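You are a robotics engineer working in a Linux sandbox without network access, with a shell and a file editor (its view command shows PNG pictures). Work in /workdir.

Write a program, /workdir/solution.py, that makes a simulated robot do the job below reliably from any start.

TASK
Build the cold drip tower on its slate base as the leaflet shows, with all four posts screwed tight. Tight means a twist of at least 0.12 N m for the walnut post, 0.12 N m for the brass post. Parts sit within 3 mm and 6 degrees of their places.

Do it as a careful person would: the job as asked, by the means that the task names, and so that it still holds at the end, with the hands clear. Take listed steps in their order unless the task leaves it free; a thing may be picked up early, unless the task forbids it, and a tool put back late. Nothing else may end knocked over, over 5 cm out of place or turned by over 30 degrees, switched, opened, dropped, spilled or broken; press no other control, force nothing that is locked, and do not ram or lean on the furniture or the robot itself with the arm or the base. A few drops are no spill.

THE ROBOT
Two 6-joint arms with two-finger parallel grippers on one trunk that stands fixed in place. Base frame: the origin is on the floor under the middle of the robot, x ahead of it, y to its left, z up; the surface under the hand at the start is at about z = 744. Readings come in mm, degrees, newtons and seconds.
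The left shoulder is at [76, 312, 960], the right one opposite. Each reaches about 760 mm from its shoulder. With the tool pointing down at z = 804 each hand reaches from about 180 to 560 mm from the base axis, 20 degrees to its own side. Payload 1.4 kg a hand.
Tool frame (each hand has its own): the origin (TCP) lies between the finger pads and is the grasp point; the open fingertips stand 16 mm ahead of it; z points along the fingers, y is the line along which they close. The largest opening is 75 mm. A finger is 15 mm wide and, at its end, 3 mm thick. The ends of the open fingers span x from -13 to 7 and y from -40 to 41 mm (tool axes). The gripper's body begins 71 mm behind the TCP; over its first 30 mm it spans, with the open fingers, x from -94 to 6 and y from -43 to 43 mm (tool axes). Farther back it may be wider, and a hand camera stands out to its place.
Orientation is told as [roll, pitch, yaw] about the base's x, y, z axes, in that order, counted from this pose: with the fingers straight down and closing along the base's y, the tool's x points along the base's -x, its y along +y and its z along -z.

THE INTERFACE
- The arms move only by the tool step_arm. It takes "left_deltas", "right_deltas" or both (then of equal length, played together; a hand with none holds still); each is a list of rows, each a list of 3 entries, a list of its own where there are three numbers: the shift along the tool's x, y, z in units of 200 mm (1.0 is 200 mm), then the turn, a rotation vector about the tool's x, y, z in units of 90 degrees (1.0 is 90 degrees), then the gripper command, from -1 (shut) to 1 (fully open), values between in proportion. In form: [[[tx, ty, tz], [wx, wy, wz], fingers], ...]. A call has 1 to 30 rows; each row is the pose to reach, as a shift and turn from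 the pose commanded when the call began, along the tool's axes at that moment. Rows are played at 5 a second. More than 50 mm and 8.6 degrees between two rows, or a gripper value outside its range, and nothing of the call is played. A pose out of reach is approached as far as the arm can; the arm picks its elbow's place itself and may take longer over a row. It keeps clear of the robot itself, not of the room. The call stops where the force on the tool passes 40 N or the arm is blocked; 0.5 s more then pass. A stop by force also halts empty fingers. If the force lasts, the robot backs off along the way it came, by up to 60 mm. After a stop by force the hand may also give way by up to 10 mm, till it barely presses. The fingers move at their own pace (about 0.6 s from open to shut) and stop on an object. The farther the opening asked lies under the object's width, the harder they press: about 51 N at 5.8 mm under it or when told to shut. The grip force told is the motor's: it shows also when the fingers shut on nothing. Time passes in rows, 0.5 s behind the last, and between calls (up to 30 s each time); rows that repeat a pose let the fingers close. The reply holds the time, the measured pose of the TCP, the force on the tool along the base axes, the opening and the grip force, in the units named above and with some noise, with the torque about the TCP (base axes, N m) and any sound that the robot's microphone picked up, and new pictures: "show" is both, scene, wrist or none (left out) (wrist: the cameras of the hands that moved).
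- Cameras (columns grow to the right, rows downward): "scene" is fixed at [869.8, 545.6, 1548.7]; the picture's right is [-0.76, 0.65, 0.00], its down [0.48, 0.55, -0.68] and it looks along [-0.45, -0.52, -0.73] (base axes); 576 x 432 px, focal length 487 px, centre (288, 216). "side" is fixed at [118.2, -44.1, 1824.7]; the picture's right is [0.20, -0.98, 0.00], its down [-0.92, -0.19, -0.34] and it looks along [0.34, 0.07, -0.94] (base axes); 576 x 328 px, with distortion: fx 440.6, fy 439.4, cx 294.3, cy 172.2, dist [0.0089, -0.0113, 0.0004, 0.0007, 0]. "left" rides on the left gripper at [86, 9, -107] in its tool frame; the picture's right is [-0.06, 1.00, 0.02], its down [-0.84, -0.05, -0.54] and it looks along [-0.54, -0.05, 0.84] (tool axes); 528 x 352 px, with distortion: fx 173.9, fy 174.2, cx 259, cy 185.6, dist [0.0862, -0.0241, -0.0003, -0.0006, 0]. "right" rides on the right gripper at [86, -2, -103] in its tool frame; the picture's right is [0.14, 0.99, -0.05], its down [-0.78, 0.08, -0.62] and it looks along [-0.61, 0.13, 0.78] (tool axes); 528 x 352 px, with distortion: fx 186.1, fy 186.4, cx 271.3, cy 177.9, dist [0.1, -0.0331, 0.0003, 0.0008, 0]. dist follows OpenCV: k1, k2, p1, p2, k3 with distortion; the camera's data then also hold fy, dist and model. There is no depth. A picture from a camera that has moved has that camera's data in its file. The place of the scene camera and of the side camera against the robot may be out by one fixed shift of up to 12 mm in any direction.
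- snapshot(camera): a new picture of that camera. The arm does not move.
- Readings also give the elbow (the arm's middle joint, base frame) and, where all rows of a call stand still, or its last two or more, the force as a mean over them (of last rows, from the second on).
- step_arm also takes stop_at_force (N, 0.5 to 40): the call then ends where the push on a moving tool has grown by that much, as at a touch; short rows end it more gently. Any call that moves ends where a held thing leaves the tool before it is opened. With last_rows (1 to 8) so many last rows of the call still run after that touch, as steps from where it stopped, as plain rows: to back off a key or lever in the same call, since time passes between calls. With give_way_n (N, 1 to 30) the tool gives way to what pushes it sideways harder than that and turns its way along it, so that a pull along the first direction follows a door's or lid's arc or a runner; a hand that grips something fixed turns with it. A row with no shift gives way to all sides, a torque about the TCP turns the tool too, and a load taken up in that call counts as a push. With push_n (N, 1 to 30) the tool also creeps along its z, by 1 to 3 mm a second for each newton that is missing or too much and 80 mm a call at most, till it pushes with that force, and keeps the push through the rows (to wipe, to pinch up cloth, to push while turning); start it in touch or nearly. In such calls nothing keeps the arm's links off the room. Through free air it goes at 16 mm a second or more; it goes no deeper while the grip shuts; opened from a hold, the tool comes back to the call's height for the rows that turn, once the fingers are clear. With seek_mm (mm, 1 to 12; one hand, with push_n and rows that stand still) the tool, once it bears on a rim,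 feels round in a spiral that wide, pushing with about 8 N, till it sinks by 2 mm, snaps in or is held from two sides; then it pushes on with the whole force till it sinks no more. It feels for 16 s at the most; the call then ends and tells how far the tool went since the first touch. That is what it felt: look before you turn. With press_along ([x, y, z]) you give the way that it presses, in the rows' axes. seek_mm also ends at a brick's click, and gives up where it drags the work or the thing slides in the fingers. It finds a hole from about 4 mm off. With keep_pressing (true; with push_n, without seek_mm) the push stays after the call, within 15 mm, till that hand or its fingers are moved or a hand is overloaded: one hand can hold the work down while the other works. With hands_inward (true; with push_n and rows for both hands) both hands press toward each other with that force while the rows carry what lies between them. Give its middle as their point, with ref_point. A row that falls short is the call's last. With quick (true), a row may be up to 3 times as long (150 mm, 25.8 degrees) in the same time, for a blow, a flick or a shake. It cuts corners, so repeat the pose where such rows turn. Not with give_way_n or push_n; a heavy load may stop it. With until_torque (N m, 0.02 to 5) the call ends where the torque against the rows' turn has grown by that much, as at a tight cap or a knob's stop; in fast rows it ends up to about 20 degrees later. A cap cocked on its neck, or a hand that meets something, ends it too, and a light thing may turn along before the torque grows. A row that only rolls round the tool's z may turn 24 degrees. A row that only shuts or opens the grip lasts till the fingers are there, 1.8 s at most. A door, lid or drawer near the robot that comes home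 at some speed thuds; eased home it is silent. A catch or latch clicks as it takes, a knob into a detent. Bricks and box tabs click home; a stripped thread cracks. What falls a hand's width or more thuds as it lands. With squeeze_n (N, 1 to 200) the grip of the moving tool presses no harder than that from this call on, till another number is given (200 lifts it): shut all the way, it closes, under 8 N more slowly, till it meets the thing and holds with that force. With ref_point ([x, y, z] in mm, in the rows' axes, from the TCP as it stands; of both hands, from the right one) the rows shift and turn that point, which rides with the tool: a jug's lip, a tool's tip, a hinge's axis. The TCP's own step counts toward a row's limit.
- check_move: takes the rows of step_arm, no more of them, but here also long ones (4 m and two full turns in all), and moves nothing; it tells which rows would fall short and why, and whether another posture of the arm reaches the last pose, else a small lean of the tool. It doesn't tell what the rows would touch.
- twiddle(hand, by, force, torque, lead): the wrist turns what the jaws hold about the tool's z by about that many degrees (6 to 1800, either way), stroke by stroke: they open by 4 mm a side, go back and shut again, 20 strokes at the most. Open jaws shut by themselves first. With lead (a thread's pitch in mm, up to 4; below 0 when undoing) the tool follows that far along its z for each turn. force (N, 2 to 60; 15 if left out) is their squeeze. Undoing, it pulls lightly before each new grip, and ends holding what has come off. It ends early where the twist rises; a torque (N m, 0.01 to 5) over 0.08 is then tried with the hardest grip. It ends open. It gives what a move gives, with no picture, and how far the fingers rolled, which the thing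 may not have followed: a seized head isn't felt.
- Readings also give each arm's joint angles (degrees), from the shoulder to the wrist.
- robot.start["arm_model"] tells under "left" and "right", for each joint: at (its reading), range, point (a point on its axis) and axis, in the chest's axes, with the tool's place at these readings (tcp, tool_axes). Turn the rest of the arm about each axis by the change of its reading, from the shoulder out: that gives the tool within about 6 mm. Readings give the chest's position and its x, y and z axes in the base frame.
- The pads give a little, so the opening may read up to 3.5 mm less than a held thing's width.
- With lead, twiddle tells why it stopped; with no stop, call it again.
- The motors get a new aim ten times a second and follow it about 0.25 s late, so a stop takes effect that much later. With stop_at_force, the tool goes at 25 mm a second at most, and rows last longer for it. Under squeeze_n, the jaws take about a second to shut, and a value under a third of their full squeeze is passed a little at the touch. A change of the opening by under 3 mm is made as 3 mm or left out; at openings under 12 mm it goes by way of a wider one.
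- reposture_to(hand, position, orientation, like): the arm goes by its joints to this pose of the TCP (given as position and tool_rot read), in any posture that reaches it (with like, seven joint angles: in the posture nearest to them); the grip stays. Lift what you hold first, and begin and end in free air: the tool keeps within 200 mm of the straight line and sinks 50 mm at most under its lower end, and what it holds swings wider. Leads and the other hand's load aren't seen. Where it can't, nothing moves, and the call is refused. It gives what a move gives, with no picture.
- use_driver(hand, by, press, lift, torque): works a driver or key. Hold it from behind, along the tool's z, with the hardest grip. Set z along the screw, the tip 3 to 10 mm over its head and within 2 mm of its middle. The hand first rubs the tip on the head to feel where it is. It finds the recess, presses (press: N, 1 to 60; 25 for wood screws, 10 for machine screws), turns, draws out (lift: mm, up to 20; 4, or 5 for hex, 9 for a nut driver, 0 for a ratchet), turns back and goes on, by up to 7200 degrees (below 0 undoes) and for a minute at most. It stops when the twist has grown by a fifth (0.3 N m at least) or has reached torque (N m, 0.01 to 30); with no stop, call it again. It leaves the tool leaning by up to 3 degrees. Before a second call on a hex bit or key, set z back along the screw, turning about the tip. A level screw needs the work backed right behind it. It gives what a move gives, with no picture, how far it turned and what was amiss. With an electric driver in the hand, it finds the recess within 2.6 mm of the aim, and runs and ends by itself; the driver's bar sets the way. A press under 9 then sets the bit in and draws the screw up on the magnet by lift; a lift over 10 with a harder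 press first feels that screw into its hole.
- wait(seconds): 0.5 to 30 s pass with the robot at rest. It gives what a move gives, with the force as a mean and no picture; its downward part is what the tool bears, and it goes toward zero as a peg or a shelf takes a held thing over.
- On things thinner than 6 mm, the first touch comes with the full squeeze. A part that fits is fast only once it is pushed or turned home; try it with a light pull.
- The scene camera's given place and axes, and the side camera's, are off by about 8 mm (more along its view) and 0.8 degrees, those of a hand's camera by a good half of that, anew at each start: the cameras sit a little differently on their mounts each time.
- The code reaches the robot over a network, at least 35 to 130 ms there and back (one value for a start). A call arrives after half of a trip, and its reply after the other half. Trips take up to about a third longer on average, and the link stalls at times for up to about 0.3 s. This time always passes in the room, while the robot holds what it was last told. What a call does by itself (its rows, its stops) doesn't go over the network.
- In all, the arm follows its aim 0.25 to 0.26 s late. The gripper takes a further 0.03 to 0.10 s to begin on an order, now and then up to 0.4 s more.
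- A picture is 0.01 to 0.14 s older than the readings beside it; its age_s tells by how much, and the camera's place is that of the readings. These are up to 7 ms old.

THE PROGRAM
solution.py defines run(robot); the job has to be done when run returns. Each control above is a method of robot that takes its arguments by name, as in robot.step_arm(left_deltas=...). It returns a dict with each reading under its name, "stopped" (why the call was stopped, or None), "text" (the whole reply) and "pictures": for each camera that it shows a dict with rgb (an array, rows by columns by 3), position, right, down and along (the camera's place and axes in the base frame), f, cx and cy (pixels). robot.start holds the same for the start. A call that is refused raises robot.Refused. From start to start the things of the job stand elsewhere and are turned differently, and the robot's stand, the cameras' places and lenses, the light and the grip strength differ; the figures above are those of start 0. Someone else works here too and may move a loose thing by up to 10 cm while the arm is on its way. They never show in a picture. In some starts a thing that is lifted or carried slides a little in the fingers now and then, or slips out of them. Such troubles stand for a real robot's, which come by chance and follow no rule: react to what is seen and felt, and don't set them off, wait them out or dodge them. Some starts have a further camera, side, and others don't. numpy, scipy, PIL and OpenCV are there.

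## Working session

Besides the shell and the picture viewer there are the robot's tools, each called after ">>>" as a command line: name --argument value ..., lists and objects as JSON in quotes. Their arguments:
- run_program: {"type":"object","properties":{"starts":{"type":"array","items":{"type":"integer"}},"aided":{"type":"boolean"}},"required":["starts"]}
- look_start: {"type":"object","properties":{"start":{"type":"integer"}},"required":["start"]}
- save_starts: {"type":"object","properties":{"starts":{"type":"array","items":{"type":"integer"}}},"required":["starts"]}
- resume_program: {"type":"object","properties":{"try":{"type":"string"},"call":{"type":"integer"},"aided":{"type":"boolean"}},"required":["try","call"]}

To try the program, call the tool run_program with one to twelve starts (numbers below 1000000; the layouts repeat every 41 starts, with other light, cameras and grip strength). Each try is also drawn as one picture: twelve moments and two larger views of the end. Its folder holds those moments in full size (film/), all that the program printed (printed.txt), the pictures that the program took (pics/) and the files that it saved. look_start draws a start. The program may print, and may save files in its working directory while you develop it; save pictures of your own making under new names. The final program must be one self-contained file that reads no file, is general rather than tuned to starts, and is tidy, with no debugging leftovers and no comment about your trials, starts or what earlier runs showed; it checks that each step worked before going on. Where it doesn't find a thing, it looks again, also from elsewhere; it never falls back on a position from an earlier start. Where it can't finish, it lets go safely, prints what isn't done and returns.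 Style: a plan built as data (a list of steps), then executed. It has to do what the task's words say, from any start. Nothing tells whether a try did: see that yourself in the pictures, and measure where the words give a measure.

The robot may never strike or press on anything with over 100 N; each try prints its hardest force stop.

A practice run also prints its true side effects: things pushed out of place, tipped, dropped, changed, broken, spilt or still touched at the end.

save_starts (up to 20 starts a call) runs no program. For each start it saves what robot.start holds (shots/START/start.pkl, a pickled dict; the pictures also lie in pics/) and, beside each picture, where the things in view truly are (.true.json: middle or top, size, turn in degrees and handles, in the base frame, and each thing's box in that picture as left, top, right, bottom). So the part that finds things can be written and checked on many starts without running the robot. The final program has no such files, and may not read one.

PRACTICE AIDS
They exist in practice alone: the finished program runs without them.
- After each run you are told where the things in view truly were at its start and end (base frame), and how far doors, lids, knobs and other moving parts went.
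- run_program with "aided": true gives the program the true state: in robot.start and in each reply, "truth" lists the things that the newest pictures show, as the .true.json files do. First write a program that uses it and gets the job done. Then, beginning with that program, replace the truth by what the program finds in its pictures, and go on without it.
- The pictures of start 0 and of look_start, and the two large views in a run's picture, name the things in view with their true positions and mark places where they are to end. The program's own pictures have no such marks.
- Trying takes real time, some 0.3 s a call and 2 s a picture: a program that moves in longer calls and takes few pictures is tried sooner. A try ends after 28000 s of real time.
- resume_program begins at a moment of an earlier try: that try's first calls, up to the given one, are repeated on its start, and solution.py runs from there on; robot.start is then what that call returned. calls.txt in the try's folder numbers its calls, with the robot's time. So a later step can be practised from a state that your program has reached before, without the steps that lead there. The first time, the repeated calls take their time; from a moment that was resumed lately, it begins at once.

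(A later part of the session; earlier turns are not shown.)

```bash
cd /workdir && ls && wc -l src/*.py && ls runs | tail -25 && cat src/i_building.py
```

```text
dev
pics
runs
shots
solution.py
src
start0
tmp
   202 src/a_geometry.py
   326 src/b_shapes.py
   594 src/c_vision.py
   436 src/d_finding.py
   188 src/e_motion.py
   321 src/f_planning.py
    37 src/g_plan.py
   192 src/h_looking.py
   417 src/i_building.py
  2713 total
024_start193
024_start196
024_start200
024_start204
025_start209
025_start214
025_start215
025_start219
025_start225
025_start228
025_start235
025_start242
025_start243
025_start244
026_start250
026_start255
026_start256
026_start260
026_start266
026_start269
026_start276
026_start283
026_start284
026_start285
off
# ---------------------------------------------------------------- building

ATTEMPTS = 14
FEELING = [1.0, 1.8, 1.4, 2.4, 1.8, 3.0]
HOVER = 8.0
MOST_LOAD = 36.0
CLEAR_SHARE = 0.56
MOST_TURNS = 7
LIGHT_SQUEEZE, FIRM_SQUEEZE = 17, 42
TIGHT_TWIST, AMPLE_TWIST = 0.13, 0.16


class Builder:
    """Carries out the steps of the plan."""

    def __init__(self, robot):
        self.world = World(robot.start)
        self.arms = Arms(robot, self.world)
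        self.planner = Planner(self.world, self.arms)
        self.watcher = Watcher(self.world, self.arms, self.planner)
        self.built = {}
        self.grasp = None

    def begin(self):
        self.watcher.survey([step.shape for step in PLAN])
        self.built["base"] = base = self.world.base
        if base.pose[0, 0] < 0:
            base.pose = base.pose @ turn(EZ, 180)

    def carry_out(self, step):
        """Do one step; each failure is followed by a fresh and somewhat different attempt."""
        failures, mended = [], 0
        for _ in range(ATTEMPTS):
            self.planner.whim = min(len(failures), 4)
            self.watcher.least_share = LEAST_SHARE - 0.03 * min(len(failures), 5)
            try:
                if len(failures) > mended:
                    mended = len(failures)
                    self.recover(failures)
                if step.name not in self.built:
                    self.bring(step)
                if step.name in self.built:
                    if step.screwed:
                        self.screw(step)
                    return
            except Failed as failure:
                failures.append(failure)
        raise failures[-1] if failures else Failed(f"no hand can bring the {step.name} to its place")

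    def seat_of(self, step):
        """The step's seat; where no fit guides the part, it lies halfway from its support's middle to the tower's."""
        scale, supports = self.world.scale, [self.built[name] for name in step.on]
        place = np.array([step.x, 0, step.z]) * scale
        if not step.entry:
            place[:2] += inverse(supports[0].pose)[:2, 3] / 2
        return Seat(supports, shift(place), step.entry * scale, step.clear * scale, step.drop, step.snug,
                    leeway=1.4 + 0.2 * self.planner.whim)

    def loose(self):
        return [t for t in self.world.things if t.shape in GRIPS and t not in self.built.values()]

    def misfit(self, thing, seat):
        """How far a thing is beside and above a seat, and by what angle it is askew."""
        pose = inverse(self.world.goal(seat)) @ self.world.pose_of(thing, self.arms.postures)
        offset = rotated(self.world.goal(seat), pose[:3, 3])
        turned = 0 if thing.shape.round else abs((heading(pose[:, 0]) + 90) % 180 - 90)
        return norm(offset[:2]), offset[2], max(lean(pose), turned)

    def is_seated(self, thing, seat, proud=0.0, strictness=1.0):
        beside, above, askew = strictness * (self.misfit(thing, seat) - proud * EY)
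        return (beside < (3.2 if seat.entry else seat.leeway + 0.2)
                and -(6 + proud) * strictness < above < max(2.5, 0.12 * seat.entry) and askew < 4.5)

    def bring(self, step):
        """Carry the step's part to its seat or to a resting place on the way, or set aside a part that hinders this."""
        seat = self.seat_of(step)
        spares = [self.seat_of(later) for later in PLAN[PLAN.index(step) + 1:][:1] if later.shape is step.shape]
        grasp = self.grasp or self.choose(step.shape, seat, spares)
        thing, proud = grasp.thing, step.drop if step.screwed else 0
        if self.grasp:
            self.put()
        elif thing.seat and thing.seat.snug and not self.is_seated(thing, seat):
            grasp.seat = seat
            self.take(grasp)
            self.press_home([grasp.hand])
        elif not self.is_seated(thing, seat, proud):
            self.lift(self.take(grasp))
            self.put()
        final = grasp.seat.supports == seat.supports and norm((grasp.seat.pose - seat.pose)[:3, 3]) < 5
        if final and not seat.entry:
            self.attach(thing, seat, 0, (2, 2, 0.3, 0.1, 0.1, 0.1), sure=False)
            self.watcher.gauge(thing)
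        elif final:
            for strictness in (2, 1.4):
                if not self.is_seated(thing, seat, proud, strictness):
                    self.watcher.examine(thing)
        if thing.shape is not step.shape:
            self.world.reset(thing, self.world.pose_of(thing), FOUND_SPREAD)
        elif self.is_seated(thing, seat, proud):
            self.built[step.name] = thing
            self.attach(thing, seat, 0, (0.7, 0.7, 0.4 + proud / 2, 0.2, 0.2, 0.4))
            thing.pose = raised(thing.pose, proud)
        elif final:
            raise Failed(f"the {step.name} does not sit in its place")

    def inspect(self, grasp):
        eye = (self.world.pose_of(grasp.thing) @ grasp.way[0] @ self.world.mounts[grasp.hand])[:3, 3]
        return self.watcher.inspect(grasp.thing, grasp.hand, [eye], self.loose())

    def choose(self, shape, seat, spares):
        """A grasp of a loose part of this shape, or of one in its way, that has just been seen from nearby."""
        for _ in range(4):
            things = [t for t in self.loose() if t.shape is shape]
            if not things:
                self.watcher.seek([shape])
                if all(t.shape is not shape for t in self.loose()):
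                    self.world.phantoms = []
                    break
                continue
            grasp = max((self.planner.grasp(t, seat, spares) for t in things),
                        key=lambda grasp: grasp.merit + 100 * bool(grasp.thing.seat))
            if self.inspect(grasp):
                aside = self.planner.clearing(grasp.thing, [t for t in self.loose() if t is not grasp.thing])
                if not aside:
                    return self.planner.grasp(grasp.thing, seat, spares)
                if self.inspect(aside):
                    return self.planner.grasp(aside.thing, aside.seat)
        raise Failed(f"the {shape.name} was not found")

    def take(self, grasp):
        """Close the fingers on a thing; returns the tool's way out with it."""
        world, arms, thing, hand, grip = self.world, self.arms, grasp.thing, grasp.hand, grasp.grip
        if not np.isfinite(grasp.merit):
            raise Failed(f"no hand can take the {thing.shape.name} to its place")

        def stance(back=0.0):
            return backed(world.pose_of(thing) @ grasp.way[0], back)

        self.watcher.park(OTHER[hand])
        arms.grip(hand, grip.opening(world.scale, PICK_SPARE))
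        self.watcher.go(hand, stance(BACK))
        self.watcher.expect([hand], [thing])
        arms.glide(hand, stance(BACK - 12), stance(16))
        arms.settle(hand, stance(16), learning=0.3)
        self.watcher.expect([hand], [thing])
        arms.glide(hand, stance(10), stance(), step=4)
        for rise, allowed in ((0, 1.5), (0, 2.2), (0, 3.5), (2, 3.5), (2, 4.5)):
            arms.settle(hand, raised(stance(), rise))
            if norm((raised(stance(), rise) - arms.tool(hand))[:3, 3]) < allowed:
                break
        else:
            raise Failed(f"the fingers did not get round the {thing.shape.name}")
        width = arms.grip(hand, 0, squeeze_n=grip.squeeze)
        if abs(width - grip.width * world.scale) > 4:
            raise Failed(f"the fingers did not close on the {thing.shape.name}")
        miss = twist_between(np.eye(4), inverse(arms.tool(hand)) @ stance()) * (1, 0, 1, 0, 1, 0)
        way, held = world.pose_of(thing) @ grasp.way, twisted(np.eye(4), miss) @ inverse(grasp.way[0])
        spread = (1.5, 1.2, 1.5, 4, 2, 3) if grip.aside else (1.5, 0.6, 1.5, 1, 2.5, 1)
        world.reset(thing, held, spread, shift(EZ * grip.bite - held[:3, 3]), holder=hand)
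        self.grasp = grasp
        return way

    def lift(self, way):
        self.arms.glide(self.grasp.hand, *way[1:], step=5)
        self.check_grip()
        self.watcher.expect([self.grasp.hand], [self.grasp.thing])

    def is_gripping(self):
        return self.arms.postures[self.grasp.hand].opening > self.grasp.grip.width * self.world.scale - 5

    def check_grip(self):
        if not self.is_gripping():
            raise Failed(f"the {self.grasp.thing.shape.name} slipped out of the fingers")

    def tool_for(self, near, height):
        """The tool's pose that brings the held thing to this height over its seat, turned as little as may be from `near`."""
        thing, goal = self.grasp.thing, raised(self.world.goal(self.grasp.seat), height)
        pose = aligned(near @ thing.pose, goal[:3, 2])
        if not thing.shape.round:
            pose = goal @ turn(EZ, 180 * (pose[:3, 0] @ goal[:3, 0] < 0))
        return shift(goal[:3, 3] - pose[:3, 3]) @ pose @ inverse(thing.pose)

    def look(self, hands, doubt=0.0):
        """Fit the held thing, which may have slid, and its seat; returns the least of their shares."""
        thing = self.grasp.thing
        self.check_grip()
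        self.world.loosen(thing.slot, doubt * np.array((1.5, 0.2, 1.5, 0.5, 2, 0.5)), shift(-thing.pose[:3, 3]))
        return self.watcher.expect(hands, [thing] + self.grasp.seat.supports)

    def watch_way(self, hand, seat, way, eyes=()):
        """Bring the other hand to watch this one's way into a seat; returns whether that was possible."""
        return self.watcher.watch(OTHER[hand], raised(self.world.goal(seat), seat.entry + 8)[:3, 3],
                                  [(way[-2] @ self.world.mounts[hand])[:3, 3], *eyes], 25,
                                  other_way=[*way, raised(way[0], 15), backed(way[-1], BACK)])

    def arrive(self, hand, seat, way):
        """Bring the hand to the start of its way in, and the other hand to watch; returns those that can see."""
        world, watcher, other = self.world, self.watcher, OTHER[hand]
        start = inverse(world.goal(seat)) @ way[0]
        if self.watch_way(hand, seat, way):
            watcher.expect([other], seat.supports)
            corners = watcher.route(hand, world.goal(seat) @ start)
            if corners:
                self.arms.travel(hand, corners)
                return [hand, other]
        watcher.park(other)
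        watcher.go(hand, world.goal(seat) @ start)
        return [hand, other] if self.watch_way(hand, seat, way) else [hand]

    def put(self):
        """Lower the held thing into its seat under the eyes of both cameras, or set it down if it is held amiss."""
        arms, hand, seat = self.arms, self.grasp.hand, self.grasp.seat
        way = self.planner.way_in(self.grasp.thing, seat)
        if way is None:
            return self.set_down()
        hands = self.arrive(hand, seat, way)
        self.look(hands, doubt=1)
        if seat.clear:
            way = way @ inverse(way[-1]) @ self.tool_for(way[-1], seat.drop)
            arms.settle(hand, way[0], learning=0.4)
            self.look(hands)
            arms.glide(hand, *way[1:-2])
        self.press_home(self.enter(way, hands))

    def enter(self, way, hands):
        """Line the held thing up over its seat and feel it in; returns the hands that watch it then."""
        arms, thing, hand, seat = self.arms, self.grasp.thing, self.grasp.hand, self.grasp.seat
        touch, lead = seat.entry or seat.drop, np.zeros(3)

        def tool(height=0.0):
            return self.tool_for(way[-1], touch + height)

        arms.settle(hand, tool(HOVER + 5), learning=0.75)
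        unclear = self.look(hands) < CLEAR_SHARE
        for count, radius in enumerate(FEELING):
            arms.settle(hand, tool(HOVER), learning=0.25)
            if (count in (2, 4) or unclear and not count) and self.watch_way(hand, seat, way, [arms.views[OTHER[hand]].eye]):
                hands = [hand, OTHER[hand]]
                self.look(hands, doubt=1)
            self.look(hands)
            if self.misfit(thing, seat)[0] > min(2, seat.leeway + seat.entry):
                arms.settle(hand, tool(HOVER), learning=0.25)
                self.look(hands)
            if seat.entry > seat.drop:
                arms.feel(hand, tool(), HOVER, min(7, seat.entry + 2), radius)
            else:
                arms.lower(hand, shift(lead) @ tool(-seat.entry), seat.entry + HOVER, max(1.5, 0.7 * seat.leeway - seat.drop))
            load = 0
            for _ in range(3 * seat.snug):
                load = arms.lower(hand, tool(), -6, 10, max(load, 0))
            self.look(hands, doubt=0.4)
            if self.has_entered(thing, seat):
                return hands
            miss = self.world.pose_of(thing, arms.postures) - self.world.goal(seat)
            lead[:2] = np.clip(lead[:2] - 0.6 * miss[:2, 3], -3, 3)
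        raise Failed(f"the {thing.shape.name} did not go into its place")

    def has_entered(self, thing, seat):
        beside, above, askew = self.misfit(thing, seat)
        above += thing.shape.round * thing.shape.radius * max(0, askew - 3) * RAD
        return (beside < seat.leeway and above < max(2.5, seat.drop + 0.85 * seat.leeway)
                or seat.entry > 0 and beside < 4 and above < max(seat.entry - 3, seat.entry / 2))

    def press_home(self, hands):
        """Bring a thing that has entered its seat all the way down, and let go."""
        arms, thing, hand, seat = self.arms, self.grasp.thing, self.grasp.hand, self.grasp.seat
        near, load = arms.tool(hand), MOST_LOAD / 3
        for extra in (2, 3, 3, 4, 6, 9) if seat.entry else ():
            above = self.misfit(thing, seat)[1]
            tool = self.tool_for(near, above)
            if seat.snug:
                load = arms.lower(hand, tool, 0, np.clip(above + extra, 1, 20), np.clip(load, 0, MOST_LOAD))
            elif above < 2 or (above < seat.drop + 1.5 and seat.drop > 3.5):
                break
            else:
                arms.lower(hand, tool, 0, min(20, above - seat.drop * (seat.drop > 8)), extra)
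            self.look(hands)
        self.let_go(thing, seat)
        arms.glide(hand, backed(arms.tool(hand), BACK), step=6)
        self.watcher.expect(hands, [thing])

    def attach(self, thing, seat, height, spread, sure=True):
        """Note that a thing stands, or is supposed to stand, at this height over a seat."""
        parent = seat.supports[0] if len(seat.supports) == 1 else seat.supports[0].parent
        pose = raised(self.world.goal(seat), height)
        self.world.reset(thing, inverse(self.world.pose_of(parent)) @ pose, spread, parent=parent)
        thing.seat = None if sure else seat

    def let_go(self, thing, seat):
        hand, above = thing.holder, self.misfit(thing, seat)[1]
        self.arms.grip(hand, self.planner.widest_opening(thing))
        self.arms.droops[hand], self.grasp = DROOP, None
        spread = np.array((1.2, 1.2, 2, 1.5, 1.5, 1)) / (1 + seat.snug)
        self.attach(thing, seat, np.clip(above, 0, 6) / 2, spread, sure=False)

    def screw(self, step):
        """Run a post down in light strokes, each begun with a firm twist, until that twist meets resistance."""
        world, arms, post = self.world, self.arms, self.built[step.name]
        opening = GRIPS[post.shape][0].opening(world.scale, 22)
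        hand, holds = self.planner.sweep(post, opening)

        def stroke():
            return shift(world.pose_of(post)[:3, 3]) @ holds

        def look():
            world.loosen(post.slot, (0, 0, 0.8, 0, 0, 0))
            world.loosen(world.base.slot, 2 * LOOSE_DRIFT)
            self.watcher.expect([hand], [post, post.parent])

        def twist():
            arms.follow(hand, stroke()[[1, 2, 2]])
            return arms.reply[hand + "_torque"][2]

        self.watcher.park(OTHER[hand])
        self.watcher.go(hand, backed(stroke()[0], BACK))
        arms.grip(hand, opening)
        look()
        idle = []
        for _ in range(3):
            arms.glide(hand, stroke()[0])
            idle.append(twist())
        arms.glide(hand, stroke()[0])
        resisted, turned = [], 0
        while sum(felt > AMPLE_TWIST for felt in resisted) < 2 and len(resisted) < 7 and turned < MOST_TURNS * 360:
            look()
            arms.grip(hand, 0, squeeze_n=FIRM_SQUEEZE + 3 * min(sum(felt < AMPLE_TWIST for felt in resisted), 3))
            felt = twist() - np.mean(idle)
            resisted = resisted + [felt] if felt > AMPLE_TWIST / 2 else []
            if not resisted:
                arms.grip(hand, 0, squeeze_n=LIGHT_SQUEEZE)
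                arms.follow(hand, stroke()[3:])
            arms.grip(hand, opening)
            back = stroke()[:2 if resisted else -1][::-1]
            arms.follow(hand, back)
            turned += STROKE_STEP * len(back)
        arms.glide(hand, backed(stroke()[0], BACK))
        look()
        self.watcher.examine(post)
        if len(resisted) < 2 or max(resisted) < TIGHT_TWIST or not self.is_seated(post, self.seat_of(step)):
            raise Failed(f"the {step.name} did not come tight")
        self.attach(post, self.seat_of(step), 0, (0.4, 0.4, 0.5, 0.2, 0.2, 0.4))

    def recover(self, failures):
        """Bring the hands into free air after a failure, and look for what has been lost."""
        world, arms, watcher, failure = self.world, self.arms, self.watcher, failures[-1]
        lost = None
        if self.grasp:
            thing, hand, seat = self.grasp.thing, self.grasp.hand, self.grasp.seat
            arms.grip(hand, 0)
            if not self.is_gripping():
                if self.misfit(thing, seat)[0] < 10:
                    self.attach(thing, seat, 0, (3, 3, 3, 4, 4, 2), sure=False)
                else:
                    lost = thing.shape, watcher.middle(thing)
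                    world.things.remove(thing)
                arms.droops[hand], self.grasp = DROOP, None
        for hand in SIDE:
            self.withdraw(hand)
        if lost:
            watcher.seek([lost[0]], lost[1])
        elif isinstance(failure, Missed) and failure.thing in self.built.values():
            if self.grasp:
                watcher.park(self.grasp.hand)
            watcher.seek([BASE], world.base.pose[:3, 3])
        elif isinstance(failure, Missed) and failure.thing in self.loose() and not (self.grasp or failure.thing.seat):
            watcher.forget(failure.thing)
            watcher.seek([failure.thing.shape], watcher.middle(failure.thing))
        elif self.grasp and len(failures) % 2 == 0:
            self.set_down()

    def withdraw(self, hand):
        arms, planner = self.arms, self.planner
        empty = hand in self.watcher.free_hands()
        if empty and arms.openings[hand] == 0:
            arms.grip(hand, min(FULL_OPENING, arms.postures[hand].opening + RELEASE_SPARE))
        if planner.clearance(hand, arms.joints(hand), planner.tool_balls(hand)) < 8:
            poses = backed(arms.tool(hand), np.linspace(BACK, 8, 7)) if empty else raised(arms.tool(hand), np.linspace(LIFT, 5, 5))
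            poses = poses[planner.room(hand, backward(self.world.stands[hand], poses)) > 1]
            if len(poses):
                arms.glide(hand, poses[0], step=6)

    def set_down(self):
        """Put the held thing on any free place."""
        thing = self.grasp.thing
        for drop, lying in product((0, 6), (False, True) if thing.shape.slender else (False,)):
            for seat in self.planner.resting_places(thing, lying, drop):
                if self.planner.way_in(thing, seat) is not None:
                    self.grasp.seat = seat
                    return self.put()
        raise Failed(f"no place was found to set the {thing.shape.name} down")

    def finish(self):
        """Leave the hands empty and clear of the work."""
        for _ in range(3):
            try:
                for hand in SIDE:
                    self.withdraw(hand)
                if self.grasp and self.is_gripping():
                    self.set_down()
                for hand in SIDE:
                    self.watcher.park(hand)
                return
            except Failed as failure:
                print(f"While clearing the hands: {failure}.")


def run(robot):
    builder, steps = Builder(robot), list(PLAN)
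    try:
        builder.begin()
        while steps:
            builder.carry_out(steps[0])
            steps.pop(0)
    except Failed as failure:
        print(f"Stopped, because {failure}. Not done: {', '.join(step.name for step in steps)}.")
    if builder.built:
        builder.finish()
```

```bash
cd /workdir && cat src/f_planning.py
```

```text
# ---------------------------------------------------------------- planning

TRAVEL_GAP = 18.0
BODY_GAP = 6.0
ARM_GAP = 24.0
LIFT = 45.0
BACK = 56.0
APPROACH = 16.0
STROKE_STEP = 8
CRAMPED = 35.0
PICK_SPARE, RELEASE_SPARE = 16.0, 8.0
TILTS = np.r_[-126:-36:12, -36:90:6, 90:140:12]


@dataclass(frozen=True)
class Grip:
    """Where the pads hold a part, its width there, the pads' point along the tool, the squeeze and the usable tilts."""
    height: float
    width: float
    bite: float = 10.0
    squeeze: float = 30.0
    ahead: float = 0.0
    aside: float = 0.0
    cost: float = 0.0
    tilts: range = range(-180, 180)

    def opening(self, scale, spare):
        return min(FULL_OPENING, self.width * scale + spare)

    def holds(self, scale, tilts):
        """The tool's pose in the part's frame, for each tilt."""
        return tool_pose(np.array([self.ahead, self.aside, self.height]) * scale, 0, tilts) @ shift(-EZ * self.bite)


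DECK_GRIPS = ([Grip(9.5, 58, squeeze=50, ahead=x, cost=abs(x) / 2) for x in (0, -22, 22)]
              + [Grip(8.5, 10.5, squeeze=50, aside=y, cost=8, tilts=range(0, 50)) for y in (-24, 24)])
GRIPS = {
    COASTER: [Grip(8.5, 57, squeeze=20)],
    WALNUT_POST: [Grip(84, 19.8, 4), Grip(70, 19.8, 11, cost=10)],
    SERVER: [Grip(56, 55, 4, 25)],
    LONG_DECK: DECK_GRIPS,
    BRASS_POST: [Grip(87, 18, 4, 50), Grip(70, 18, 11, 50, cost=10)],
    RING: ([Grip(15.5, 47.8, squeeze=20)]
           + [Grip(15.5, 10, squeeze=20, ahead=-1.5, aside=y, cost=3, tilts=range(-12, 50)) for y in (-19, 19)]),
    AMBER_GLASS: [Grip(54, 54, 4, 25), Grip(60, 54, 8, 25, cost=3)],
    FILTER: [Grip(38, 13.6, squeeze=50), Grip(35.5, 13.6, 13, 50, cost=10)],
    SPREADER: [Grip(12.5, 55.8, squeeze=20)],
    SHORT_DECK: DECK_GRIPS,
    BLUE_GLASS: [Grip(60, 54, 4, 25)],
    NOZZLE: [Grip(74.5, 14.8), Grip(72, 14.8, 13, cost=10)],
    COVER: [Grip(22, 14, tilts=range(-42, 91))],
    FINIAL: [Grip(16, 18.3), Grip(14, 18.3, 13, cost=10)],
}


@dataclass
class Grasp:
    """One hand's way to take a part: the tool's way out in the part's frame, and the seat that it leads to."""
    thing: Thing
    hand: str
    grip: Grip
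    way: np.ndarray
    seat: Seat
    merit: float


def way_out(tools, shape, pose, seat):
    """The poses by which each tool lifts a part: away from the robot's body, or leaning back out of a deep seat."""
    if not seat:
        outward = np.maximum(-tools[..., :1, 2:3], 0) * (not shape.slender)
        return shift((EZ + outward * EX) * np.linspace(0, LIFT, 3)[:, None]) @ tools[..., None, :, :]
    way = raised(tools[..., None, :, :], np.linspace(0, seat.entry + APPROACH - seat.drop, 3))
    if seat.clear > seat.entry:
        foot = shift(pose[:3, 3])
        leaning = foot @ turn(tools[..., None, :3, 1], np.array([-8, -16, -28])) @ inverse(foot) @ tools[..., None, :, :]
        rises = np.linspace(seat.entry, seat.clear, 4)[1:] + APPROACH - seat.drop
        way = np.concatenate([way, raised(leaning, rises)], axis=-3)
    return way


class Planner:
    """Finds grasps, viewpoints and ways that keep the arms clear of everything."""

    def __init__(self, world, arms):
        self.world, self.arms = world, arms
        self.random = np.random.default_rng(1)
        self.whim = 0.0

    def tool_balls(self, hand, opening=None, cargo=()):
        """Spheres over the hand and what it carries, given as (shape, pose in the tool) or as held now."""
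        world = self.world
        if opening is None:
            opening = self.arms.postures[hand].opening
            cargo = [(t.shape, t.pose) for t in world.things if t.holder == hand]
        return np.concatenate([hand_balls(opening, world.mounts[hand])]
                              + [moved_balls(pose, shape.balls() * world.scale) for shape, pose in cargo])

    def balls_at(self, hand, joints, tool_balls=None):
        tool_balls = self.tool_balls(hand) if tool_balls is None else tool_balls
        return arm_balls(link_frames(self.world.stands[hand], joints), tool_balls)

    def gaps(self, balls, ignore=(), other_arm=None, berth=ARM_GAP, grazing=False):
        """The least distance to any obstacle for each set of spheres; grazing fingers may touch the table."""
        world = self.world
        centres, radii = balls[..., :3].reshape(-1, 3), balls[..., 3].ravel()
        floor = centres[:, 2] - world.table
        gaps = world.clutter.query(centres, distance_upper_bound=100)[0] - 12
        for thing in world.things:
            if not thing.holder and thing not in ignore:
                pose, shape = world.pose_of(thing), thing.shape
                reach = world.scale * (shape.radius + shape.height * np.sin(lean(pose) * RAD)) + 2 * TRAVEL_GAP
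                near = np.flatnonzero(np.abs(centres[:, 1] - pose[1, 3]) < reach + radii)
                near = near[np.abs(centres[near, 0] - pose[0, 3]) < reach + radii[near]]
                distance = shape.distance(placed(inverse(pose), centres[near]) / world.scale) * world.scale
                nearest = floor if shape is BOARD else gaps
                nearest[near] = np.minimum(nearest[near], distance)
        if other_arm is not None:
            for group in (other_arm[other_arm[:, 3] < 15], other_arm[other_arm[:, 3] >= 15]):
                distance, index = cKDTree(group[:, :3]).query(centres, 3, distance_upper_bound=150)
                gaps = np.minimum(gaps, (distance - np.r_[group[:, 3], 0][index]).min(axis=1) - berth)
        floor = np.where(grazing & (floor > radii * 1.5 - 3), np.inf, floor)
        return (np.minimum(gaps, floor) - radii).reshape(balls.shape[:-1]).min(axis=-1)

    def clearance(self, hand, joints, tool_balls, **options):
        """The same for the arm at true joint angles; the robot's body counts both truly and as the joints read."""
        gaps = self.gaps(self.balls_at(hand, joints, tool_balls), **options)
        for angles in (joints, joints - self.arms.offsets(hand)):
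            balls = arm_balls(link_frames(STANDS[hand], angles), tool_balls[:HAND_BALL_COUNT])[..., 3:, :]
            to_body, near = np.full(balls.shape[:-1], np.inf), balls[..., 0] < 250
            to_body[near] = depth_outside(ROBOT_SOLIDS, balls[near, :3]).min(axis=-1) - balls[near, 3]
            gaps = np.minimum(gaps, to_body.min(axis=-1) - BODY_GAP + self.whim)
        return gaps

    def route(self, hand, goal):
        """Corners of a free way from where the arm is to these true joint angles, or None."""
        stand, start, tool_balls = self.world.stands[hand], self.arms.joints(hand), self.tool_balls(hand)
        other = self.balls_at(OTHER[hand], self.arms.joints(OTHER[hand]))

        def gaps(joints):
            return self.clearance(hand, joints, tool_balls, other_arm=other)

        ends = np.array([start, goal])
        places, end_gaps = forward(stand, ends)[:, :3, 3], gaps(ends)

        def free(a, b, margin):
            way = np.linspace(a, b, int(np.max(np.abs(b - a) / (1.5, 2, 2, 4, 5, 8))) + 3)
            away = norm(forward(stand, way)[:, None, :3, 3] - places)
            needed = np.minimum(margin, np.min(end_gaps - 2 + np.maximum(away - 40, 0) / 8, axis=1))
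            return all(np.all(gaps(way[k::3]) > needed[k::3]) for k in range(3))

        if free(start, goal, TRAVEL_GAP):
            return [goal]
        poses = forward(stand, start + self.random.random((400, 1)).round(1) * (goal - start))
        detours = self.random.normal(size=(400, 6)) * (50, 50, 50, 12, 12, 12) + (-20, 0, 90, 0, -12, 0)
        vias = backward(stand, twisted(poses, detours * self.random.uniform(0.3, 2.5, (400, 1))))
        vias = vias[self.room(hand, vias) > 3]
        vias = vias[np.argsort(norm(vias - start) + norm(vias - goal))]
        vias = vias[gaps(vias) > TRAVEL_GAP + 5]
        vias = vias[::len(vias) // 60 + 1]
        for margin in (TRAVEL_GAP, TRAVEL_GAP / 2):
            firsts, lasts = [], []
            for via in vias:
                first, last = free(start, via, margin), free(via, goal, margin)
                if first and last:
                    return [via, goal]
                firsts, lasts = firsts + [via] * first, lasts + [via] * last
            for first, last in sorted(product(firsts, lasts), key=lambda pair: norm(pair[0] - pair[1]))[:60]:
                if free(first, last, margin):
                    return [first, last, goal]
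        return None

    def room(self, hand, joints):
        """How far the joints are from their ends, both truly and as they read."""
        return np.minimum(joint_room(joints), joint_room(joints - self.arms.offsets(hand)))

    def stances(self, hand, thing, seat, holds, opening, ignore=()):
        """For each hold, the merit and the tool's way out of the best stance at a seat, or where the thing is."""
        world, shape, balls = self.world, thing.shape, self.tool_balls(hand, opening)
        pose = raised(world.goal(seat), seat.drop) if seat else world.pose_of(thing)
        tools = pose @ turn(EZ, np.arange(0, 360, 10 if shape.round else 180)) @ holds[:, None]
        ways = way_out(tools, shape, pose, seat or thing.seat)
        joints = backward(world.stands[hand], np.concatenate([ways, backed(tools[:, :, None], (BACK / 2, BACK))], axis=2))
        room = self.room(hand, joints).min(axis=-1)
        body = moved_balls(holds, balls[2 * len(FINGER_BALLS):]) / world.scale
        apart = np.all(shape.distance(body[..., :3]) > body[..., 3] + 2, axis=1)
        tilts, rolls = heading(-tools[..., 2, [2, 0]]), np.abs(tools[..., 2, 1])
        fit = (room > 2) & (np.abs(tilts) < 96) & (rolls < 0.5) & apart[:, None] & (pose[1, 3] * SIDE[hand] > -260)
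        merits = np.full(room.shape, -np.inf)
        if fit.any():
            gaps = self.clearance(hand, joints[fit], balls, ignore=[thing, *ignore], grazing=True).min(axis=-1)
            wrist = np.abs(joints[fit][:, 0, 4:]).sum(axis=-1)
            merits[fit] = np.where(gaps > 0.5, -40 / np.clip(gaps, 0.5, 15) - 40 / room[fit] - wrist / 80, -np.inf)
        merits += self.whim * self.random.normal(size=merits.shape) - ((tilts - 15) / 31) ** 2 - 20 * rolls ** 2
        return merits.max(axis=1), ways[np.arange(len(holds)), merits.argmax(axis=1)]

    def all_stances(self, thing, place, spare, ignore=()):
        """The same for each hand and grip, and each tilt."""
        scale, found = self.world.scale, []
        for hand, grip in product(SIDE, GRIPS[thing.shape]):
            merits, ways = self.stances(hand, thing, place, grip.holds(scale, TILTS), grip.opening(scale, spare), ignore)
            found.append((np.where(np.isin(TILTS, grip.tilts), merits, -np.inf), ways))
        return [np.array(column) for column in zip(*found)]

    def way_in(self, thing, seat):
        """The tool's poses that bring a held thing down to a seat, or None."""
        opening = self.arms.postures[thing.holder].opening + RELEASE_SPARE / 2
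        merits, ways = self.stances(thing.holder, thing, seat, inverse(thing.pose)[None], opening)
        return ways[0, ::-1] if np.isfinite(merits[0]) else None

    def resting_places(self, thing, lying=False, drop=0.0, berth=-np.inf):
        """Some free seats for a part on the table, the boards and the base, or in its holder."""
        world, shape = self.world, thing.shape
        seats = [Seat([t], np.eye(4), HOLDER.height * world.scale) for t in world.things
                 if t.shape is HOLDER and shape is NOZZLE and not lying]
        attitude = lying_attitude(shape, world.scale) if lying else np.eye(4)
        slabs = [t for t in world.things if t.shape in (BASE, BOARD) and not lying]
        for support, height in [(world.base, 0)] + [(t, 2 * t.shape.box[2] * world.scale) for t in slabs]:
            spots = at_height(self.random.uniform((230, -520), (560, 520), (1500, 2)), support.pose[2, 3] + height)
            poses = shift(spots) @ turn(EZ, self.random.uniform(-90, 90, len(spots))) @ attitude
            balls = moved_balls(poses, shape.balls() * world.scale)
            if height:
                extent = np.abs(placed(inverse(support.pose), balls[..., :3])[..., :2])
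                free = (extent < support.shape.box[:2] * world.scale - 6).all(axis=(1, 2))
            else:
                free = (on_map(world.bare, balls) > 12).all(axis=1)
            for peg in world.pegs:
                free &= (norm(balls[..., :2] - peg).min(axis=1) > 12) & (norm(spots[:, :2] - peg) > shape.radius)
            for other in world.things:
                if other.shape is not BOARD and not other.holder:
                    free &= norm((spots - world.pose_of(other)[:3, 3])[:, :2]) > other.shape.radius + berth
            poses, balls = poses[free], balls[free]
            balls[..., 2] += 12
            poses = poses[self.gaps(balls, [thing]) > 9][:24]
            poses = poses[np.argsort(np.abs(poses[:, 1, 3]) * self.random.random(len(poses)))[:12 if lying else 5]]
            seats += [Seat([support], inverse(support.pose) @ pose, drop=drop) for pose in poses]
        return seats

    def grasp(self, thing, seat, spare_seats=None):
        """The best way to take a part to a seat; with spare seats, also to a place from where that is easier."""
        pose, kinds = self.world.pose_of(thing), list(product(SIDE, GRIPS[thing.shape]))
        costs = np.array([[grip.cost] for _, grip in kinds])
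        picks, ways = self.all_stances(thing, None, PICK_SPARE)
        places, _ = self.all_stances(thing, seat, RELEASE_SPARE)
        merits, target = picks + places - costs, seat
        if spare_seats is not None and merits.max() < picks.max() + places.max() - 20:
            rests = spare_seats + self.resting_places(thing) + (self.resting_places(thing, True) if is_lying(pose) else [])
            for rest in rests:
                there, _ = self.all_stances(thing, rest, PICK_SPARE)
                detour = picks + there - costs + np.max(there + places - costs) - 8 - rest.entry / 4
                if detour.max() > merits.max():
                    merits, target = detour, rest
        best = np.unravel_index(merits.argmax(), merits.shape)
        return Grasp(thing, *kinds[best[0]], inverse(pose) @ ways[best], target, merits[best])

    def clearing(self, thing, neighbours):
        """If a part stands too cramped, a grasp that sets the most hindering of its neighbours aside."""
        def ease(*gone):
            return self.all_stances(thing, None, PICK_SPARE, gone)[0].max()

        cramped, pose = ease(), self.world.pose_of(thing)
        if cramped < ease(*neighbours) - CRAMPED:
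            nearest = sorted(neighbours, key=lambda t: norm((self.world.pose_of(t) - pose)[:2, 3]) - t.shape.height)[:4]
            for other, berth in product(sorted(nearest, key=ease, reverse=True), (110, 60)):
                grasps = [self.grasp(other, rest) for rest in self.resting_places(other, berth=berth)]
                if any(grasp.merit > max(cramped, -2 * CRAMPED) for grasp in grasps):
                    return max(grasps, key=lambda grasp: grasp.merit)
        return None

    def sweep(self, post, opening):
        """The hand and its poses about the post's foot, in clockwise order, of the best stroke for screwing."""
        tilts, best = np.arange(-12, 67, 6), (-np.inf,)
        holds = turn(EZ, np.arange(200, -201, -STROKE_STEP)) @ GRIPS[post.shape][0].holds(self.world.scale, tilts)[:, None]
        tools = backed((shift(self.world.pose_of(post)[:3, 3]) @ holds)[:, :, None], (0, BACK))
        for hand in SIDE:
            joints = backward(self.world.stands[hand], tools)
            gaps = self.clearance(hand, joints, self.tool_balls(hand, opening), ignore=[post])
            fit = (self.room(hand, joints) > (5, 2)).all(axis=-1) & (gaps > 7).all(axis=-1)
            for k, row in enumerate(fit):
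                ends = np.flatnonzero(np.diff(np.r_[0, row, 0])).reshape(-1, 2)
                for first, last in ends[ends[:, 1] - ends[:, 0] > 5]:
                    best = max(best, (np.log(last - first) - abs(tilts[k]) / 40, hand, k, first, last))
        if len(best) == 1:
            raise Failed(f"no hand can turn the {post.shape.name}")
        _, hand, k, first, last = best
        return hand, holds[k, first:last]

    def widest_opening(self, thing):
        """How far the hand that holds a thing may open where it is."""
        hand = thing.holder
        openings = np.minimum(self.arms.postures[hand].opening + np.array([PICK_SPARE, 12, RELEASE_SPARE]), FULL_OPENING)
        gaps = [self.clearance(hand, self.arms.joints(hand), self.tool_balls(hand, opening), ignore=[thing], grazing=True)
                for opening in openings]
        return openings[np.argmax(np.array(gaps) > min(3, gaps[-1] - 1))]

    def viewpoint(self, hand, target, other_arm, eyes, steepness, lowest):
        """True joint angles from which the hand's camera sees the target, and not as the given eyes do."""
        world, view, count = self.world, self.arms.views[hand], 12000
        azimuth, elevation, distance, pan, dip = self.random.uniform(
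            (0, -5, 135, -45, -5), (360, 85, 380, 45, 50), (count, 5)).T
        ways = (turn(EZ, azimuth) @ turn(EY, elevation))[:, :3, 0]
        tools = tool_pose(target - ways * distance[:, None], azimuth + pan, 90 - elevation - dip)
        tools = tools @ shift(-world.mounts[hand][:3, 3])
        joints = backward(world.stands[hand], tools)
        surroundings = target + np.r_[28 * np.eye(3), -28 * np.eye(3), list(product((-60, 60), (-60, 60), (-40, -130)))]
        surroundings[6:, 2] = np.maximum(surroundings[6:, 2], world.table)
        seen = view.sees(placed(view.pose @ inverse(tools @ world.mounts[hand]), surroundings))[1]
        merits = -distance / 50 - np.abs(elevation - steepness) / 20 - norm(joints - self.arms.joints(hand)) / 150
        merits += seen.sum(axis=1) / 3 - norm(joints[:, 3:]) / 70
        merits += 6 * np.min([norm(np.cross(ways, unit(target - eye))) for eye in eyes], axis=0, initial=1)
        fit = (self.room(hand, joints) > 3) & seen[:, :6].all(axis=1) & (tools[:, 2, 3] > world.table + lowest)
        order = np.argsort(-merits)
        without_cargo = other_arm[other_arm[:, 3] >= FINGER_BALLS[:, 3].min()]
        for first in range(0, fit.sum(), 300):
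            best = order[fit[order]][first:first + 300]
            sights = target - ways[best, None] * np.linspace(36, distance[best], 40, axis=1)[..., None]
            good = self.gaps(at_height(sights, 0), other_arm=without_cargo, berth=5) > 1
            good &= depth_outside(ROBOT_SOLIDS, sights).min(axis=(1, 2)) > 16
            good &= self.clearance(hand, joints[best], self.tool_balls(hand), other_arm=other_arm) > TRAVEL_GAP + 6
            if good.any():
                return joints[best[good][0]]
        return None
```

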